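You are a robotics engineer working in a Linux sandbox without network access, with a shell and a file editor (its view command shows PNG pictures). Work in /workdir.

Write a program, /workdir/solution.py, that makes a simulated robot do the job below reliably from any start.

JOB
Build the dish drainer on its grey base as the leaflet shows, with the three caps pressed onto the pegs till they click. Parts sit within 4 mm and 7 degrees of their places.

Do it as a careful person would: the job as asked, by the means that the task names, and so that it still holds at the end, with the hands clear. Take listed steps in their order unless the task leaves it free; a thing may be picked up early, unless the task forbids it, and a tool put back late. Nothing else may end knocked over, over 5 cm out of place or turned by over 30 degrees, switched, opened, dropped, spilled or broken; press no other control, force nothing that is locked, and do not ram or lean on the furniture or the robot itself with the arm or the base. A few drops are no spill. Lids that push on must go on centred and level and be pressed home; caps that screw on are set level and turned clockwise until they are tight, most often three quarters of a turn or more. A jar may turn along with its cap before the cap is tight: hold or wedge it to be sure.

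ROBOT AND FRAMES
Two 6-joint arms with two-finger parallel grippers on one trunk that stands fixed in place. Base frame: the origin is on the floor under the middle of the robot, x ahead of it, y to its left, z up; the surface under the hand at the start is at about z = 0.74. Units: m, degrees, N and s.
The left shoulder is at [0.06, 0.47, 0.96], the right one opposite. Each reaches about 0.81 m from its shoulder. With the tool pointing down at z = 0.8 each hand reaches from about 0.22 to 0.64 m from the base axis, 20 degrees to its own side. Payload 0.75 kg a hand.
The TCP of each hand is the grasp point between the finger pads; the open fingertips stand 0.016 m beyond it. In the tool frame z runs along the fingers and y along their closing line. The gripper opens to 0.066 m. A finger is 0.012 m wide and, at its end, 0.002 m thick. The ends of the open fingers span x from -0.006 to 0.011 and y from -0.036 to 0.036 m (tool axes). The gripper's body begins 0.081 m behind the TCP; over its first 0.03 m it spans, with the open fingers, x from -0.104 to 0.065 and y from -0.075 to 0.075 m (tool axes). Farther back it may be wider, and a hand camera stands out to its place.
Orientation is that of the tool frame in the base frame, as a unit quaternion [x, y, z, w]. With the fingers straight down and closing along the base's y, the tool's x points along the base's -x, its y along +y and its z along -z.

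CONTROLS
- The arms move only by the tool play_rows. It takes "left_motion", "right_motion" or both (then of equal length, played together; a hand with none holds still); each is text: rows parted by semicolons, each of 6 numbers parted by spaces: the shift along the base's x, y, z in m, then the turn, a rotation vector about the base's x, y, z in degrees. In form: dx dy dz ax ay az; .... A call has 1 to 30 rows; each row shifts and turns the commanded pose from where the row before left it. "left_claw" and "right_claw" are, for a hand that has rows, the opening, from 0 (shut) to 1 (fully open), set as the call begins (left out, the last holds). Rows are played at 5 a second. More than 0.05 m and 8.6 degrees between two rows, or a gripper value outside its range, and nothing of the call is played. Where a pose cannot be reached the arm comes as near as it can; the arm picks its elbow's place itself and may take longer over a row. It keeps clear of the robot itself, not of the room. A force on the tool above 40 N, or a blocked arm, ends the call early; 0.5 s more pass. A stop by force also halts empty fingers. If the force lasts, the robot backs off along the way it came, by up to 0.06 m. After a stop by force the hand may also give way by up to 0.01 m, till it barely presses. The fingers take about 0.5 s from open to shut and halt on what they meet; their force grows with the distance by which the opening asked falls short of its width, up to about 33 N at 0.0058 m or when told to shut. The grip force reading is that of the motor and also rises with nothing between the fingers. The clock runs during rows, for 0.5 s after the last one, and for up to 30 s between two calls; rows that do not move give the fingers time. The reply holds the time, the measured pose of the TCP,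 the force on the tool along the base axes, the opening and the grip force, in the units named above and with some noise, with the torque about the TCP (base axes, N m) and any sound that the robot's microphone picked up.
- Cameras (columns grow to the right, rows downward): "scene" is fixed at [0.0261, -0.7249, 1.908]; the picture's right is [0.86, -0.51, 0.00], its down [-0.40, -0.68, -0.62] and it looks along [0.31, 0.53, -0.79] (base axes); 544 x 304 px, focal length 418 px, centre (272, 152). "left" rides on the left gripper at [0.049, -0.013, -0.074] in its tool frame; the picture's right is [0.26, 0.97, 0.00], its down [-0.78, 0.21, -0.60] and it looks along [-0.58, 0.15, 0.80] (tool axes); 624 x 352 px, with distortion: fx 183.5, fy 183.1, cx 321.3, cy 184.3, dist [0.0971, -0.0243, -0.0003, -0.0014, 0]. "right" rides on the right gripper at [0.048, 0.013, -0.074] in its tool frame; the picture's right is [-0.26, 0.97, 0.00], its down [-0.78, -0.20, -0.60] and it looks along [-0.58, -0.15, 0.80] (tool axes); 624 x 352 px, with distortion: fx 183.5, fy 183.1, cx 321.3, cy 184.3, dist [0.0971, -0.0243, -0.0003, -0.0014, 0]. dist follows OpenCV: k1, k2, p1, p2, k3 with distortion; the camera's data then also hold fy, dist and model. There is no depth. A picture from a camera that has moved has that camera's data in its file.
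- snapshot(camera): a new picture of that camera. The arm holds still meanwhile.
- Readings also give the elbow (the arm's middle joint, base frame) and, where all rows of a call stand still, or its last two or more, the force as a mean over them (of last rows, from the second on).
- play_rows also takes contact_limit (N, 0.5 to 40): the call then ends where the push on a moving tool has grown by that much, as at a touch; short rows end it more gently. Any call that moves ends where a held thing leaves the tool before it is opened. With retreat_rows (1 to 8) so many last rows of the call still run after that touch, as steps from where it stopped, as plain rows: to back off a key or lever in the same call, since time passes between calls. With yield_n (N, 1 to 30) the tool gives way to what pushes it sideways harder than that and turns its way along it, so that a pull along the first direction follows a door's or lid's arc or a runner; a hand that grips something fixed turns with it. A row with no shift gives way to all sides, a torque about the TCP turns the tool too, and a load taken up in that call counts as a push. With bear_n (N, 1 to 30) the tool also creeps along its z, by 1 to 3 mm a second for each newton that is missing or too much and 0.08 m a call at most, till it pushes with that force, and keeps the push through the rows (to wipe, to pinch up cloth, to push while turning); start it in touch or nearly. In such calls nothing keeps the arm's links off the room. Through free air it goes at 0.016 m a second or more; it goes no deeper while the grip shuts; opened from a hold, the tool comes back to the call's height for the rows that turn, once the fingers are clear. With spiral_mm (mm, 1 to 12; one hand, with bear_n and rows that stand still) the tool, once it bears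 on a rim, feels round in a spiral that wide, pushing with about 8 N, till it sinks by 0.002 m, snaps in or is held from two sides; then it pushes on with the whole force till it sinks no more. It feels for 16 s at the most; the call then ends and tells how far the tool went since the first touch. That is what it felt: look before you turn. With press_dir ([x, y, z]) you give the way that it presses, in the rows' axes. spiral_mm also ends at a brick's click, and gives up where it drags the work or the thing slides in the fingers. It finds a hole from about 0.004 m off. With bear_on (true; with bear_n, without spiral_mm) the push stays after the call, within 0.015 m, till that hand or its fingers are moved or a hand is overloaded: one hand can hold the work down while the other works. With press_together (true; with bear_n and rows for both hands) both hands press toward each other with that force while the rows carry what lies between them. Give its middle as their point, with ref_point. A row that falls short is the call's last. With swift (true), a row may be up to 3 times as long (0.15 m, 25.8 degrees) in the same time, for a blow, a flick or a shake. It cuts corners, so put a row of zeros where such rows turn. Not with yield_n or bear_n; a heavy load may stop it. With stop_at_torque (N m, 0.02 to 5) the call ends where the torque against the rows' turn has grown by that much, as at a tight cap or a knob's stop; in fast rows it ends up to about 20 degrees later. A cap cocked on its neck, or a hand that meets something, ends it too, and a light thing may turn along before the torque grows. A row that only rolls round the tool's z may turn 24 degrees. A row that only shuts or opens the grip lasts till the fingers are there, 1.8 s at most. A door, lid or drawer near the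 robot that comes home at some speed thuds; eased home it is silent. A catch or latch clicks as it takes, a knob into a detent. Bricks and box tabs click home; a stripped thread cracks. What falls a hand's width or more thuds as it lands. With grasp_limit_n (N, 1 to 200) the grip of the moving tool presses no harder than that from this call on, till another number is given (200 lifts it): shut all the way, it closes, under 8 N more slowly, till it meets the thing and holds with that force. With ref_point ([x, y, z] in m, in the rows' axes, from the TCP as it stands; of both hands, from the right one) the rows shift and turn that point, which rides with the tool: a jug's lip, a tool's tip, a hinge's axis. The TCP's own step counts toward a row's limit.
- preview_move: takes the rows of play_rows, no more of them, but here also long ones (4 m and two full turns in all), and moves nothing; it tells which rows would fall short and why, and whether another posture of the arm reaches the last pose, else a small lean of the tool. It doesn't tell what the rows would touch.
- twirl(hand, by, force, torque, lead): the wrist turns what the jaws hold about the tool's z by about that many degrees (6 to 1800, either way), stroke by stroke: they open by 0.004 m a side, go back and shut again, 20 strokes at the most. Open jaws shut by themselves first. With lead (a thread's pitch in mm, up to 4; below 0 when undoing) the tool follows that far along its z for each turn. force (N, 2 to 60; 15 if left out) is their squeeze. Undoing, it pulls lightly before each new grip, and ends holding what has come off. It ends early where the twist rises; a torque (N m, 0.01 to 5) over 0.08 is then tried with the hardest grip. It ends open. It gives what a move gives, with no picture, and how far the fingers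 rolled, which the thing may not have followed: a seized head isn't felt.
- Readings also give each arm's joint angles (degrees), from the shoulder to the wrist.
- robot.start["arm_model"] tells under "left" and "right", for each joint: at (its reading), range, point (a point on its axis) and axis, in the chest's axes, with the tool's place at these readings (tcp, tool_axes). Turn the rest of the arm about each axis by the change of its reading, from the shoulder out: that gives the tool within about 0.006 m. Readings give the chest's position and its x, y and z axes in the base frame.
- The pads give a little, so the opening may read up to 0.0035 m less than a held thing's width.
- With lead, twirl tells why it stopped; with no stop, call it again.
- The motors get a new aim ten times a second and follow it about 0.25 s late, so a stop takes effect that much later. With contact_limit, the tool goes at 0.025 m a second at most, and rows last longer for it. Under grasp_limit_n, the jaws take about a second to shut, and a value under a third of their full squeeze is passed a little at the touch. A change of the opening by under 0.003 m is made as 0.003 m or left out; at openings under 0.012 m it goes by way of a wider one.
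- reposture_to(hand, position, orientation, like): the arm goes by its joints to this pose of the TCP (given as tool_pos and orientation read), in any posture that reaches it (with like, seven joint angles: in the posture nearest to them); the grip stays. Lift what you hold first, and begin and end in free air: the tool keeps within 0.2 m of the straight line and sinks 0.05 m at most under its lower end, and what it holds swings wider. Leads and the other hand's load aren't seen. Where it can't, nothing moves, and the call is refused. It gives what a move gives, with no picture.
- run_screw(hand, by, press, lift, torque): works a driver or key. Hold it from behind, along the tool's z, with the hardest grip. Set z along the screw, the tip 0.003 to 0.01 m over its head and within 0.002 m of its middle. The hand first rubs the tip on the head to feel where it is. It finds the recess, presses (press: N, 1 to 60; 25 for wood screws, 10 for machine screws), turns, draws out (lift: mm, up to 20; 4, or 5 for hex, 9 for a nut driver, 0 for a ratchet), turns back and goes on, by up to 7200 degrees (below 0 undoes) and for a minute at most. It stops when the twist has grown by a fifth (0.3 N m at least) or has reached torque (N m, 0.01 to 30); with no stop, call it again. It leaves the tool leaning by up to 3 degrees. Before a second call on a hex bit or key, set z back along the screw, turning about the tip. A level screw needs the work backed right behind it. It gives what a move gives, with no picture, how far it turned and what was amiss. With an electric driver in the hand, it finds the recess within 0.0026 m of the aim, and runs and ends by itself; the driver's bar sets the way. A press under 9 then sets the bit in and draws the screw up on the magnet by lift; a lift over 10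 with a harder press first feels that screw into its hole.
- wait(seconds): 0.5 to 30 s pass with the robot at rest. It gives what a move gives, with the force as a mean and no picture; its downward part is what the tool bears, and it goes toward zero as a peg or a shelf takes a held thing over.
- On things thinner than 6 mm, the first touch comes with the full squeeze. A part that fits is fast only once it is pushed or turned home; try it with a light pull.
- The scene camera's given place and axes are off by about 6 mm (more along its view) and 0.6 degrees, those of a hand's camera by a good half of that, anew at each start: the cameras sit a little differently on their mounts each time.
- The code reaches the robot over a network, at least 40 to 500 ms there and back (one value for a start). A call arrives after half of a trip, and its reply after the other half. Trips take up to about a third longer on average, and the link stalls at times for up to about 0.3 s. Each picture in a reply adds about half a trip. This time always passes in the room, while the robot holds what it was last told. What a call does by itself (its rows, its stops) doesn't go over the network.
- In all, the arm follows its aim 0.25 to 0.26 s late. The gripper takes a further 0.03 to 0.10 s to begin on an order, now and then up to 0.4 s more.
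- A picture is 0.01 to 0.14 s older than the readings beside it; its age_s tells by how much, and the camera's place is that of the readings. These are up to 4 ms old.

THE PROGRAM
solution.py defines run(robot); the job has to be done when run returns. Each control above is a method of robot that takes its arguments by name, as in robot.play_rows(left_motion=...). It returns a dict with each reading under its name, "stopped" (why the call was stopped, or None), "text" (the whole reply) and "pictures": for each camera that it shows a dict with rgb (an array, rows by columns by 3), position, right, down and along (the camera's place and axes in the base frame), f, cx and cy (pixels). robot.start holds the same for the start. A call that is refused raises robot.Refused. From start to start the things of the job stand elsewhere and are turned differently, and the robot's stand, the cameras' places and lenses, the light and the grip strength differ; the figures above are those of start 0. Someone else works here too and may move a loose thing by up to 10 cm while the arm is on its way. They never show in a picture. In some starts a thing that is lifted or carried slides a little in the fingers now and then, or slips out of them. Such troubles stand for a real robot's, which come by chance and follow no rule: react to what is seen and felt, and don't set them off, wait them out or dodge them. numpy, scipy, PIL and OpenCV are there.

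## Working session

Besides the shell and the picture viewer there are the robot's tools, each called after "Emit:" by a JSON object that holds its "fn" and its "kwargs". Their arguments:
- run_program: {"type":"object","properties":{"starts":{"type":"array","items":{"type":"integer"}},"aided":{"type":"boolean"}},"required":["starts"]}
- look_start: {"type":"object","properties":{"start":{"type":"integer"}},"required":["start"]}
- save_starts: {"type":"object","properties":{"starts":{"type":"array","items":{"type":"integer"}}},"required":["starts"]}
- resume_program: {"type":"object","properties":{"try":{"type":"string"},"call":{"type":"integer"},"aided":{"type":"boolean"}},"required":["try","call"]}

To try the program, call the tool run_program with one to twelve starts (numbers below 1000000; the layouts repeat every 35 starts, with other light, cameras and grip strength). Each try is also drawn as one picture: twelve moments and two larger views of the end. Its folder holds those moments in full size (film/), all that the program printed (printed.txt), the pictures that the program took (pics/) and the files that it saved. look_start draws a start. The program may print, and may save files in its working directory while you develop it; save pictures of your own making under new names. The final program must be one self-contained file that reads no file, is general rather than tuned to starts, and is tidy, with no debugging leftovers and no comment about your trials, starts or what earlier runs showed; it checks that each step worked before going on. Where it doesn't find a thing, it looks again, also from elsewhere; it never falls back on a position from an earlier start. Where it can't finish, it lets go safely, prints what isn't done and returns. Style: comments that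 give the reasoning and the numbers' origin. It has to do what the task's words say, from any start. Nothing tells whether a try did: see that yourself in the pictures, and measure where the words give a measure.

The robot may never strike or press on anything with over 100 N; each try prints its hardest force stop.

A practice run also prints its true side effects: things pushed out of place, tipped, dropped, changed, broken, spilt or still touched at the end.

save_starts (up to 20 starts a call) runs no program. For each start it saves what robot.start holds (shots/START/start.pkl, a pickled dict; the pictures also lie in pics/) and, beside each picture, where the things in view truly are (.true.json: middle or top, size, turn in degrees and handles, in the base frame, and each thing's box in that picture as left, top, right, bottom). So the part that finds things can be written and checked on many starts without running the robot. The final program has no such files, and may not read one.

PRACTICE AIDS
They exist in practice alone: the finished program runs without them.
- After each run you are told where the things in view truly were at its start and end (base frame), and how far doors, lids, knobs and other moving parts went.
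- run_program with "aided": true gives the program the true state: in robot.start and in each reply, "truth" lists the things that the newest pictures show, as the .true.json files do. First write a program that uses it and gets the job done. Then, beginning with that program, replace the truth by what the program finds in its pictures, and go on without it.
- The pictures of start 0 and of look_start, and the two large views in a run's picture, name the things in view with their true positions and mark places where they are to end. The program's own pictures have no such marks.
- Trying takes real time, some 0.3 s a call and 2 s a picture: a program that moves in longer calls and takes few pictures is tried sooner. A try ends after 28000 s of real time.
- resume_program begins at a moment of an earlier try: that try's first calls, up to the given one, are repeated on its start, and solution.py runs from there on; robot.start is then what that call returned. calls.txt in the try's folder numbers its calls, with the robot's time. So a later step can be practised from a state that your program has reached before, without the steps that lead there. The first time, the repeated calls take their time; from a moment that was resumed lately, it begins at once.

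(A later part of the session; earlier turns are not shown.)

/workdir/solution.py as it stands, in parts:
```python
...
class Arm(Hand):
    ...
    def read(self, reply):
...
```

Emit:
{"fn": "run_program", "kwargs": {"starts": [199,214,215,216,217,218,219,220,221,222,223]}}

```text
start 199: the program ran to its end; ended at 1195 s after 851 calls; force stops 0; side effects: none; picture: runs/055_start199/film.png
truly, at the start (base frame, m): drainer base middle [0.539, -0.064, 0.75], turned -88.0 degrees; notched bearer middle [0.485, 0.434, 0.753], turned 66.0 degrees; notched bearer middle [0.592, 0.335, 0.753], turned -100.0 degrees; hoop rail middle [0.553, 0.146, 0.754], turned 1.0 degrees; hoop rail middle [0.525, 0.2, 0.754], turned 4.0 degrees; peg rail middle [0.521, 0.273, 0.761], turned -2.0 degrees; plate hoop middle [0.646, -0.335, 0.794], turned -114.0 degrees; plate hoop middle [0.629, -0.375, 0.794], turned -114.0 degrees; plate hoop middle [0.611, -0.415, 0.794], turned -114.0 degrees; plate hoop middle [0.593, -0.455, 0.794], turned -114.0 degrees; plate hoop middle [0.575, -0.496, 0.794], turned -114.0 degrees; glass peg middle [0.552, -0.317, 0.8], turned -114.0 degrees; glass peg middle [0.526, -0.377, 0.8], turned -114.0 degrees; glass peg middle [0.499, -0.438, 0.8], turned -114.0 degrees; cutlery cup middle [0.367, -0.289, 0.785], turned 68.0 degrees; peg cap middle [0.426, -0.401, 0.749], turned -95.0 degrees
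truly, at the end (base frame, m): drainer base middle [0.448, -0.067, 0.75], turned -88.0 degrees; notched bearer middle [0.445, 0.053, 0.759], turned -88.0 degrees; notched bearer middle [0.452, -0.187, 0.759], turned -88.0 degrees; hoop rail middle [0.449, -0.067, 0.771], turned -88.0 degrees; hoop rail middle [0.373, -0.069, 0.771], turned -88.0 degrees; peg rail middle [0.525, -0.065, 0.778], turned -88.0 degrees; plate hoop middle [0.414, -0.163, 0.817], turned -89.0 degrees; plate hoop middle [0.409, 0.03, 0.817], turned -89.0 degrees; plate hoop middle [0.41, -0.02, 0.817], turned -89.0 degrees; plate hoop middle [0.411, -0.068, 0.817], turned -89.0 degrees; plate hoop middle [0.413, -0.116, 0.817], turned -89.0 degrees; glass peg middle [0.522, 0.031, 0.823], turned -146.0 degrees; glass peg middle [0.525, -0.089, 0.823], turned -147.0 degrees; glass peg middle [0.524, -0.029, 0.823], turned -134.0 degrees; cutlery cup middle [0.528, -0.173, 0.829], turned -5.0 degrees; peg cap middle [0.523, -0.029, 0.875], turned -138.0 degrees
The drainer is built.

start 214: the program ran to its end; ended at 1142 s after 833 calls; force stops 0; side effects: none; picture: runs/055_start214/film.png
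truly, at the start (base frame, m): drainer base middle [0.459, 0.038, 0.75], turned -92.0 degrees; notched bearer middle [0.37, 0.42, 0.753], turned -103.0 degrees; notched bearer middle [0.41, 0.515, 0.753], turned -87.0 degrees; hoop rail middle [0.407, 0.253, 0.754], turned 0.0 degrees; hoop rail middle [0.433, 0.302, 0.754], turned 2.0 degrees; peg rail middle [0.426, 0.356, 0.761], turned 1.0 degrees; plate hoop middle [0.528, -0.23, 0.794], turned -86.0 degrees; plate hoop middle [0.531, -0.274, 0.794], turned -86.0 degrees; plate hoop middle [0.535, -0.318, 0.794], turned -86.0 degrees; plate hoop middle [0.538, -0.361, 0.794], turned -86.0 degrees; plate hoop middle [0.541, -0.405, 0.794], turned -86.0 degrees; glass peg middle [0.437, -0.259, 0.8], turned -86.0 degrees; glass peg middle [0.442, -0.325, 0.8], turned -86.0 degrees; glass peg middle [0.447, -0.39, 0.8], turned -86.0 degrees; cutlery cup middle [0.325, -0.261, 0.785], turned -74.0 degrees; peg cap middle [0.286, -0.378, 0.749], turned 116.0 degrees
truly, at the end (base frame, m): drainer base middle [0.374, -0.014, 0.75], turned -93.0 degrees; notched bearer middle [0.381, 0.105, 0.759], turned -93.0 degrees; notched bearer middle [0.369, -0.134, 0.759], turned 87.0 degrees; hoop rail middle [0.375, -0.014, 0.771], turned -93.0 degrees; hoop rail middle [0.299, -0.011, 0.771], turned -93.0 degrees; peg rail middle [0.451, -0.018, 0.778], turned -93.0 degrees; plate hoop middle [0.339, 0.036, 0.817], turned -93.0 degrees; plate hoop middle [0.338, -0.011, 0.817], turned -93.0 degrees; plate hoop middle [0.335, -0.059, 0.817], turned -93.0 degrees; plate hoop middle [0.332, -0.107, 0.817], turned -93.0 degrees; plate hoop middle [0.342, 0.085, 0.817], turned -93.0 degrees; glass peg middle [0.456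, 0.078, 0.823], turned 11.0 degrees; glass peg middle [0.453, 0.018, 0.823], turned -3.0 degrees; glass peg middle [0.45, -0.041, 0.823], turned 14.0 degrees; cutlery cup middle [0.446, -0.125, 0.829], turned 13.0 degrees; peg cap middle [0.45, -0.041, 0.875], turned 23.0 degrees
The drainer is built.

start 215: the program ran to its end; ended at 1364 s after 921 calls; force stops 0; side effects: none; picture: runs/055_start215/film.png
truly, at the start (base frame, m): drainer base middle [0.516, -0.06, 0.75], turned -93.0 degrees; notched bearer middle [0.52, 0.305, 0.753], turned -90.0 degrees; notched bearer middle [0.527, 0.424, 0.753], turned -156.0 degrees; hoop rail middle [0.488, 0.147, 0.754], turned -2.0 degrees; hoop rail middle [0.498, 0.199, 0.754], turned 3.0 degrees; peg rail middle [0.499, 0.257, 0.761], turned 3.0 degrees; plate hoop middle [0.573, -0.277, 0.794], turned -87.0 degrees; plate hoop middle [0.575, -0.321, 0.794], turned -87.0 degrees; plate hoop middle [0.577, -0.365, 0.794], turned -87.0 degrees; plate hoop middle [0.579, -0.409, 0.794], turned -87.0 degrees; plate hoop middle [0.581, -0.453, 0.794], turned -87.0 degrees; glass peg middle [0.481, -0.303, 0.8], turned -87.0 degrees; glass peg middle [0.484, -0.369, 0.8], turned -87.0 degrees; glass peg middle [0.487, -0.435, 0.8], turned -87.0 degrees; cutlery cup middle [0.452, -0.608, 0.785], turned -28.0 degrees; peg cap middle [0.679, -0.177, 0.749], turned 140.0 degrees
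truly, at the end (base frame, m): drainer base middle [0.436, -0.069, 0.75], turned -94.0 degrees; notched bearer middle [0.444, 0.051, 0.759], turned -94.0 degrees; notched bearer middle [0.428, -0.188, 0.759], turned -94.0 degrees; hoop rail middle [0.436, -0.069, 0.771], turned -94.0 degrees; hoop rail middle [0.36, -0.063, 0.771], turned -94.0 degrees; peg rail middle [0.512, -0.073, 0.778], turned -94.0 degrees; plate hoop middle [0.402, -0.016, 0.817], turned -94.0 degrees; plate hoop middle [0.398, -0.064, 0.817], turned -94.0 degrees; plate hoop middle [0.392, -0.162, 0.817], turned -94.0 degrees; plate hoop middle [0.395, -0.114, 0.817], turned -94.0 degrees; plate hoop middle [0.405, 0.03, 0.817], turned -94.0 degrees; glass peg middle [0.518, 0.022, 0.823], turned 25.0 degrees; glass peg middle [0.514, -0.037, 0.823], turned 11.0 degrees; glass peg middle [0.51, -0.097, 0.823], turned 14.0 degrees; cutlery cup middle [0.505, -0.181, 0.829], turned 51.0 degrees; peg cap middle [0.51, -0.097, 0.875], turned -169.0 degrees
Trouble: stopped in row 7 (left hand): the held thing left the tool; the commanded pose is now the measured one
Trouble: the cup is not where it was
The drainer is built.

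start 216: the program ran to its end; ended at 1206 s after 913 calls; force stops 0; side effects: none; picture: runs/055_start216/film.png
truly, at the start (base frame, m): drainer base middle [0.524, 0.045, 0.75], turned -88.0 degrees; notched bearer middle [0.502, 0.455, 0.753], turned -98.0 degrees; notched bearer middle [0.547, 0.507, 0.753], turned -91.0 degrees; hoop rail middle [0.511, 0.267, 0.754], turned -9.0 degrees; hoop rail middle [0.547, 0.38, 0.754], turned -177.0 degrees; peg rail middle [0.567, 0.583, 0.761], turned 166.0 degrees; plate hoop middle [0.598, -0.19, 0.794], turned -71.0 degrees; plate hoop middle [0.612, -0.231, 0.794], turned -71.0 degrees; plate hoop middle [0.625, -0.273, 0.794], turned -71.0 degrees; plate hoop middle [0.639, -0.315, 0.794], turned -71.0 degrees; plate hoop middle [0.653, -0.357, 0.794], turned -71.0 degrees; glass peg middle [0.516, -0.24, 0.8], turned -71.0 degrees; glass peg middle [0.537, -0.303, 0.8], turned -71.0 degrees; glass peg middle [0.558, -0.365, 0.8], turned -71.0 degrees; cutlery cup middle [0.421, -0.437, 0.785], turned 118.0 degrees; peg cap middle [0.361, -0.036, 0.749], turned -22.0 degrees
truly, at the end (base frame, m): drainer base middle [0.446, -0.007, 0.75], turned -89.0 degrees; notched bearer middle [0.443, 0.113, 0.759], turned -89.0 degrees; notched bearer middle [0.449, -0.127, 0.759], turned -89.0 degrees; hoop rail middle [0.446, -0.007, 0.771], turned -89.0 degrees; hoop rail middle [0.37, -0.009, 0.771], turned 91.0 degrees; peg rail middle [0.522, -0.005, 0.778], turned -89.0 degrees; plate hoop middle [0.407, 0.04, 0.817], turned -89.0 degrees; plate hoop middle [0.408, -0.006, 0.817], turned -89.0 degrees; plate hoop middle [0.409, -0.056, 0.817], turned -89.0 degrees; plate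 hoop middle [0.41, -0.104, 0.817], turned -89.0 degrees; plate hoop middle [0.406, 0.088, 0.817], turned -89.0 degrees; glass peg middle [0.521, 0.031, 0.823], turned -135.0 degrees; glass peg middle [0.522, -0.029, 0.823], turned 19.0 degrees; glass peg middle [0.52, 0.091, 0.823], turned -104.0 degrees; cutlery cup middle [0.525, -0.113, 0.829], turned -149.0 degrees; peg cap middle [0.52, 0.091, 0.875], turned 23.0 degrees
Trouble: the peg rail is not where it was
The drainer is built.

start 217: the program ran to its end; ended at 1431 s after 862 calls; force stops 0; side effects: none; picture: runs/055_start217/film.png
truly, at the start (base frame, m): drainer base middle [0.564, -0.013, 0.75], turned -92.0 degrees; notched bearer middle [0.49, 0.34, 0.753], turned -92.0 degrees; notched bearer middle [0.502, 0.447, 0.753], turned -68.0 degrees; hoop rail middle [0.583, 0.199, 0.754], turned -2.0 degrees; hoop rail middle [0.525, 0.245, 0.754], turned 0.0 degrees; peg rail middle [0.641, 0.285, 0.761], turned 180.0 degrees; plate hoop middle [0.647, -0.283, 0.794], turned -100.0 degrees; plate hoop middle [0.639, -0.327, 0.794], turned -100.0 degrees; plate hoop middle [0.631, -0.37, 0.794], turned -100.0 degrees; plate hoop middle [0.623, -0.413, 0.794], turned -100.0 degrees; plate hoop middle [0.616, -0.457, 0.794], turned -100.0 degrees; glass peg middle [0.552, -0.288, 0.8], turned -100.0 degrees; glass peg middle [0.54, -0.353, 0.8], turned -100.0 degrees; glass peg middle [0.528, -0.418, 0.8], turned -100.0 degrees; cutlery cup middle [0.393, -0.081, 0.785], turned -16.0 degrees; peg cap middle [0.469, -0.396, 0.749], turned -65.0 degrees
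truly, at the end (base frame, m): drainer base middle [0.443, -0.066, 0.75], turned -93.0 degrees; notched bearer middle [0.45, 0.054, 0.759], turned -93.0 degrees; notched bearer middle [0.437, -0.185, 0.759], turned 87.0 degrees; hoop rail middle [0.444, -0.065, 0.771], turned -93.0 degrees; hoop rail middle [0.368, -0.061, 0.771], turned -93.0 degrees; peg rail middle [0.519, -0.069, 0.778], turned -93.0 degrees; plate hoop middle [0.403, -0.111, 0.817], turned -93.0 degrees; plate hoop middle [0.4, -0.159, 0.817], turned -93.0 degrees; plate hoop middle [0.406, -0.063, 0.817], turned -93.0 degrees; plate hoop middle [0.411, 0.034, 0.817], turned -93.0 degrees; plate hoop middle [0.409, -0.015, 0.817], turned -93.0 degrees; glass peg middle [0.524, 0.027, 0.823], turned -12.0 degrees; glass peg middle [0.521, -0.033, 0.823], turned -4.0 degrees; glass peg middle [0.518, -0.093, 0.823], turned -3.0 degrees; cutlery cup middle [0.514, -0.177, 0.829], turned 146.0 degrees; peg cap middle [0.524, 0.027, 0.875], turned -118.0 degrees
Trouble: the cap is not where it was
The drainer is built.

start 218: the program ran to its end; ended at 927 s after 663 calls; force stops 0; side effects: none; picture: runs/055_start218/film.png
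truly, at the start (base frame, m): drainer base middle [0.45, 0.106, 0.75], turned 176.0 degrees; notched bearer middle [0.392, 0.455, 0.753], turned 99.0 degrees; notched bearer middle [0.523, 0.589, 0.753], turned -73.0 degrees; hoop rail middle [0.469, 0.292, 0.754], turned 0.0 degrees; hoop rail middle [0.41, 0.338, 0.754], turned -2.0 degrees; peg rail middle [0.415, 0.389, 0.761], turned 1.0 degrees; plate hoop middle [0.51, -0.147, 0.794], turned -90.0 degrees; plate hoop middle [0.51, -0.191, 0.794], turned -90.0 degrees; plate hoop middle [0.51, -0.235, 0.794], turned -90.0 degrees; plate hoop middle [0.51, -0.279, 0.794], turned -90.0 degrees; plate hoop middle [0.51, -0.323, 0.794], turned -90.0 degrees; glass peg middle [0.417, -0.169, 0.8], turned -90.0 degrees; glass peg middle [0.417, -0.235, 0.8], turned -90.0 degrees; glass peg middle [0.417, -0.301, 0.8], turned -90.0 degrees; cutlery cup middle [0.294, -0.136, 0.785], turned -22.0 degrees; peg cap middle [0.337, -0.361, 0.749], turned -44.0 degrees
truly, at the end (base frame, m): drainer base middle [0.405, 0.034, 0.75], turned 177.0 degrees; notched bearer middle [0.525, 0.027, 0.759], turned 177.0 degrees; notched bearer middle [0.286, 0.041, 0.759], turned 177.0 degrees; hoop rail middle [0.406, 0.034, 0.771], turned -3.0 degrees; hoop rail middle [0.41, 0.11, 0.771], turned -3.0 degrees; peg rail middle [0.401, -0.042, 0.778], turned 177.0 degrees; plate hoop middle [0.504, 0.067, 0.817], turned -3.0 degrees; plate hoop middle [0.36, 0.075, 0.817], turned -3.0 degrees; plate hoop middle [0.456, 0.069, 0.817], turned -3.0 degrees; plate hoop middle [0.407, 0.072, 0.817], turned -3.0 degrees; plate hoop middle [0.312, 0.078, 0.817], turned -3.0 degrees; glass peg middle [0.496, -0.047, 0.823], turned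 -33.0 degrees; glass peg middle [0.437, -0.044, 0.823], turned -18.0 degrees; glass peg middle [0.377, -0.041, 0.823], turned 12.0 degrees; cutlery cup middle [0.292, -0.036, 0.829], turned 110.0 degrees; peg cap middle [0.437, -0.044, 0.875], turned 72.0 degrees
The drainer is built.

start 219: the program ran to its end; ended at 1222 s after 784 calls; force stops 0; side effects: none; picture: runs/055_start219/film.png
truly, at the start (base frame, m): drainer base middle [0.428, 0.0, 0.75], turned -90.0 degrees; notched bearer middle [0.411, 0.372, 0.753], turned 90.0 degrees; notched bearer middle [0.41, 0.463, 0.753], turned 70.0 degrees; hoop rail middle [0.424, 0.202, 0.754], turned 1.0 degrees; hoop rail middle [0.425, 0.245, 0.754], turned 0.0 degrees; peg rail middle [0.438, 0.31, 0.761], turned -2.0 degrees; plate hoop middle [0.501, -0.218, 0.794], turned -77.0 degrees; plate hoop middle [0.511, -0.261, 0.794], turned -77.0 degrees; plate hoop middle [0.521, -0.304, 0.794], turned -77.0 degrees; plate hoop middle [0.53, -0.347, 0.794], turned -77.0 degrees; plate hoop middle [0.54, -0.39, 0.794], turned -77.0 degrees; glass peg middle [0.415, -0.26, 0.8], turned -77.0 degrees; glass peg middle [0.43, -0.325, 0.8], turned -77.0 degrees; glass peg middle [0.445, -0.389, 0.8], turned -77.0 degrees; cutlery cup middle [0.311, -0.291, 0.785], turned 147.0 degrees; peg cap middle [0.341, -0.426, 0.749], turned -170.0 degrees
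truly, at the end (base frame, m): drainer base middle [0.355, -0.043, 0.75], turned -87.0 degrees; notched bearer middle [0.349, 0.076, 0.759], turned 93.0 degrees; notched bearer middle [0.362, -0.163, 0.759], turned -87.0 degrees; hoop rail middle [0.356, -0.044, 0.771], turned -87.0 degrees; hoop rail middle [0.28, -0.048, 0.771], turned -87.0 degrees; peg rail middle [0.432, -0.04, 0.778], turned -87.0 degrees; plate hoop middle [0.313, 0.048, 0.817], turned -87.0 degrees; plate hoop middle [0.316, 0.0, 0.817], turned -87.0 degrees; plate hoop middle [0.321, -0.096, 0.817], turned -87.0 degrees; plate hoop middle [0.323, -0.142, 0.817], turned -87.0 degrees; plate hoop middle [0.318, -0.044, 0.817], turned -87.0 degrees; glass peg middle [0.426, 0.056, 0.823], turned 3.0 degrees; glass peg middle [0.43, -0.004, 0.823], turned 19.0 degrees; glass peg middle [0.433, -0.064, 0.823], turned -87.0 degrees; cutlery cup middle [0.438, -0.148, 0.829], turned -16.0 degrees; peg cap middle [0.426, 0.056, 0.875], turned -177.0 degrees
The drainer is built.

start 220: the program ran to its end; ended at 1429 s after 1008 calls; force stops 0; side effects: none; picture: runs/055_start220/film.png
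truly, at the start (base frame, m): drainer base middle [0.567, 0.044, 0.75], turned -89.0 degrees; notched bearer middle [0.581, 0.409, 0.753], turned -102.0 degrees; notched bearer middle [0.525, 0.502, 0.753], turned 78.0 degrees; hoop rail middle [0.516, 0.237, 0.754], turned 0.0 degrees; hoop rail middle [0.547, 0.295, 0.754], turned -5.0 degrees; peg rail middle [0.525, 0.35, 0.761], turned 0.0 degrees; plate hoop middle [0.647, -0.238, 0.794], turned -90.0 degrees; plate hoop middle [0.647, -0.282, 0.794], turned -90.0 degrees; plate hoop middle [0.648, -0.326, 0.794], turned -90.0 degrees; plate hoop middle [0.648, -0.37, 0.794], turned -90.0 degrees; plate hoop middle [0.648, -0.414, 0.794], turned -90.0 degrees; glass peg middle [0.554, -0.261, 0.8], turned -90.0 degrees; glass peg middle [0.555, -0.327, 0.8], turned -90.0 degrees; glass peg middle [0.555, -0.393, 0.8], turned -90.0 degrees; cutlery cup middle [0.399, -0.257, 0.785], turned -142.0 degrees; peg cap middle [0.486, -0.349, 0.749], turned 97.0 degrees
truly, at the end (base frame, m): drainer base middle [0.438, -0.036, 0.75], turned -90.0 degrees; notched bearer middle [0.438, -0.155, 0.759], turned -90.0 degrees; notched bearer middle [0.438, 0.085, 0.759], turned 90.0 degrees; hoop rail middle [0.438, -0.036, 0.771], turned -90.0 degrees; hoop rail middle [0.362, -0.036, 0.771], turned -90.0 degrees; peg rail middle [0.514, -0.035, 0.778], turned -90.0 degrees; plate hoop middle [0.4, -0.132, 0.817], turned -90.0 degrees; plate hoop middle [0.4, -0.084, 0.817], turned -90.0 degrees; plate hoop middle [0.4, -0.034, 0.817], turned -90.0 degrees; plate hoop middle [0.4, 0.014, 0.817], turned -90.0 degrees; plate hoop middle [0.4, 0.06, 0.817], turned -90.0 degrees; glass peg middle [0.514, 0.061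, 0.823], turned 0.0 degrees; glass peg middle [0.514, 0.001, 0.823], turned 29.0 degrees; glass peg middle [0.514, -0.059, 0.823], turned 14.0 degrees; cutlery cup middle [0.514, -0.143, 0.829], turned -68.0 degrees; peg cap middle [0.514, 0.061, 0.875], turned -21.0 degrees
The drainer is built.

start 221: the program ran to its end; ended at 1114 s after 820 calls; force stops 0; side effects: none; picture: runs/055_start221/film.png
truly, at the start (base frame, m): drainer base middle [0.411, 0.072, 0.75], turned 177.0 degrees; notched bearer middle [0.442, 0.409, 0.753], turned -89.0 degrees; notched bearer middle [0.511, 0.513, 0.753], turned 125.0 degrees; hoop rail middle [0.465, 0.247, 0.754], turned -2.0 degrees; hoop rail middle [0.425, 0.295, 0.754], turned 0.0 degrees; peg rail middle [0.438, 0.361, 0.761], turned 3.0 degrees; plate hoop middle [0.554, -0.159, 0.794], turned -92.0 degrees; plate hoop middle [0.553, -0.203, 0.794], turned -92.0 degrees; plate hoop middle [0.551, -0.247, 0.794], turned -92.0 degrees; plate hoop middle [0.55, -0.291, 0.794], turned -92.0 degrees; plate hoop middle [0.549, -0.335, 0.794], turned -92.0 degrees; glass peg middle [0.461, -0.178, 0.8], turned -92.0 degrees; glass peg middle [0.458, -0.244, 0.8], turned -92.0 degrees; glass peg middle [0.456, -0.31, 0.8], turned -92.0 degrees; cutlery cup middle [0.34, -0.294, 0.785], turned -138.0 degrees; peg cap middle [0.262, -0.319, 0.749], turned 56.0 degrees
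truly, at the end (base frame, m): drainer base middle [0.391, 0.025, 0.75], turned 177.0 degrees; notched bearer middle [0.511, 0.019, 0.759], turned -3.0 degrees; notched bearer middle [0.271, 0.031, 0.759], turned -3.0 degrees; hoop rail middle [0.391, 0.026, 0.771], turned -3.0 degrees; hoop rail middle [0.395, 0.101, 0.771], turned -3.0 degrees; peg rail middle [0.387, -0.05, 0.778], turned 177.0 degrees; plate hoop middle [0.443, 0.061, 0.817], turned -3.0 degrees; plate hoop middle [0.299, 0.069, 0.817], turned -3.0 degrees; plate hoop middle [0.489, 0.059, 0.817], turned -3.0 degrees; plate hoop middle [0.393, 0.064, 0.817], turned -4.0 degrees; plate hoop middle [0.345, 0.066, 0.817], turned -4.0 degrees; glass peg middle [0.483, -0.055, 0.823], turned -18.0 degrees; glass peg middle [0.423, -0.052, 0.823], turned -33.0 degrees; glass peg middle [0.363, -0.049, 0.823], turned -32.0 degrees; cutlery cup middle [0.279, -0.045, 0.829], turned -112.0 degrees; peg cap middle [0.423, -0.052, 0.875], turned -82.0 degrees
The drainer is built.

start 222: the program ran to its end; ended at 1412 s after 784 calls; force stops 0; side effects: none; picture: runs/055_start222/film.png
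truly, at the start (base frame, m): drainer base middle [0.389, -0.059, 0.75], turned -87.0 degrees; notched bearer middle [0.45, 0.352, 0.753], turned -97.0 degrees; notched bearer middle [0.351, 0.444, 0.753], turned 83.0 degrees; hoop rail middle [0.413, 0.151, 0.754], turned -3.0 degrees; hoop rail middle [0.421, 0.206, 0.754], turned 1.0 degrees; peg rail middle [0.429, 0.266, 0.761], turned 0.0 degrees; plate hoop middle [0.54, -0.287, 0.794], turned -86.0 degrees; plate hoop middle [0.543, -0.331, 0.794], turned -86.0 degrees; plate hoop middle [0.546, -0.374, 0.794], turned -86.0 degrees; plate hoop middle [0.549, -0.418, 0.794], turned -86.0 degrees; plate hoop middle [0.552, -0.462, 0.794], turned -86.0 degrees; glass peg middle [0.449, -0.315, 0.8], turned -86.0 degrees; glass peg middle [0.453, -0.381, 0.8], turned -86.0 degrees; glass peg middle [0.458, -0.447, 0.8], turned -86.0 degrees; cutlery cup middle [0.313, -0.281, 0.785], turned 21.0 degrees; peg cap middle [0.325, -0.538, 0.749], turned -95.0 degrees
truly, at the end (base frame, m): drainer base middle [0.382, -0.062, 0.75], turned -87.0 degrees; notched bearer middle [0.388, -0.182, 0.759], turned -87.0 degrees; notched bearer middle [0.376, 0.058, 0.759], turned -87.0 degrees; hoop rail middle [0.382, -0.062, 0.771], turned -87.0 degrees; hoop rail middle [0.307, -0.066, 0.771], turned -87.0 degrees; peg rail middle [0.458, -0.058, 0.778], turned -87.0 degrees; plate hoop middle [0.34, 0.032, 0.817], turned -87.0 degrees; plate hoop middle [0.342, -0.016, 0.817], turned -87.0 degrees; plate hoop middle [0.347, -0.112, 0.817], turned -87.0 degrees; plate hoop middle [0.35, -0.16, 0.817], turned -87.0 degrees; plate hoop middle [0.345, -0.064, 0.817], turned -87.0 degrees; glass peg middle [0.46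, -0.082, 0.823], turned -116.0 degrees; glass peg middle [0.457, -0.022, 0.823], turned -132.0 degrees; glass peg middle [0.453, 0.038, 0.823], turned -117.0 degrees; cutlery cup middle [0.464, -0.166, 0.829], turned -141.0 degrees; peg cap middle [0.453, 0.038, 0.875], turned 114.0 degrees
The drainer is built.

start 223: the program ran to its end; ended at 3621 s after 2043 calls; force stops 0; side effects: none; picture: runs/055_start223/film.png
truly, at the start (base frame, m): drainer base middle [0.403, -0.021, 0.75], turned -97.0 degrees; notched bearer middle [0.485, 0.396, 0.753], turned -86.0 degrees; notched bearer middle [0.339, 0.473, 0.753], turned -84.0 degrees; hoop rail middle [0.403, 0.195, 0.754], turned 3.0 degrees; hoop rail middle [0.375, 0.245, 0.754], turned 0.0 degrees; peg rail middle [0.406, 0.294, 0.761], turned -3.0 degrees; plate hoop middle [0.441, -0.263, 0.794], turned -97.0 degrees; plate hoop middle [0.436, -0.307, 0.794], turned -97.0 degrees; plate hoop middle [0.431, -0.351, 0.794], turned -97.0 degrees; plate hoop middle [0.426, -0.394, 0.794], turned -97.0 degrees; plate hoop middle [0.421, -0.438, 0.794], turned -97.0 degrees; glass peg middle [0.346, -0.274, 0.8], turned -97.0 degrees; glass peg middle [0.339, -0.34, 0.8], turned -97.0 degrees; glass peg middle [0.331, -0.405, 0.8], turned -97.0 degrees; cutlery cup middle [0.293, -0.523, 0.785], turned -13.0 degrees; peg cap middle [0.24, 0.019, 0.749], turned 131.0 degrees
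truly, at the end (base frame, m): drainer base middle [0.381, -0.044, 0.75], turned -97.0 degrees; notched bearer middle [0.367, -0.164, 0.759], turned 83.0 degrees; notched bearer middle [0.395, 0.075, 0.759], turned -97.0 degrees; hoop rail middle [0.382, -0.045, 0.771], turned -97.0 degrees; hoop rail middle [0.306, -0.036, 0.771], turned -97.0 degrees; peg rail middle [0.457, -0.053, 0.778], turned -97.0 degrees; plate hoop middle [0.333, -0.136, 0.817], turned 83.0 degrees; plate hoop middle [0.349, 0.007, 0.817], turned -97.0 degrees; plate hoop middle [0.344, -0.04, 0.817], turned -96.0 degrees; plate hoop middle [0.339, -0.088, 0.817], turned -96.0 degrees; plate hoop middle [0.355, 0.055, 0.817], turned -96.0 degrees; glass peg middle [0.468, 0.042, 0.823], turned -10.0 degrees; glass peg middle [0.461, -0.018, 0.823], turned 7.0 degrees; glass peg middle [0.454, -0.077, 0.823], turned 7.0 degrees; cutlery cup middle [0.444, -0.161, 0.829], turned -20.0 degrees; peg cap middle [0.468, 0.042, 0.875], turned 169.0 degrees
Trouble: the hoop is not where it was
Trouble: the hoop is not where it was
Trouble: the hoop is not where it was
Trouble: the hoop is not where it was
Trouble: the hoop is not where it was
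Trouble: stopped in row 11 (right hand): the held thing left the tool; the commanded pose is now the measured one
Trouble: stopped in row 8 (right hand): the held thing left the tool; the commanded pose is now the measured one
Trouble: the hoop is not between the fingers
Trouble: stopped in row 5 (right hand): the held thing left the tool; the commanded pose is now the measured one
Trouble: stopped in row 4 (right hand): the held thing left the tool; the commanded pose is now the measured one
Trouble: stopped in row 3 (right hand): the held thing left the tool; the commanded pose is now the measured one
Trouble: the hoop is not where it was
Trouble: the hoop is not between the fingers
Trouble: the hoop does not go in
Trouble: the hoop is not where it was
Trouble: the hoop does not go in
The drainer is built.
```

```bash
cd /workdir && cmp solution.py tmp/final_0912.py && echo same && python3 -c "import ast;ast.parse(open('solution.py').read());print('parses')"
```

```text
same
parses
```

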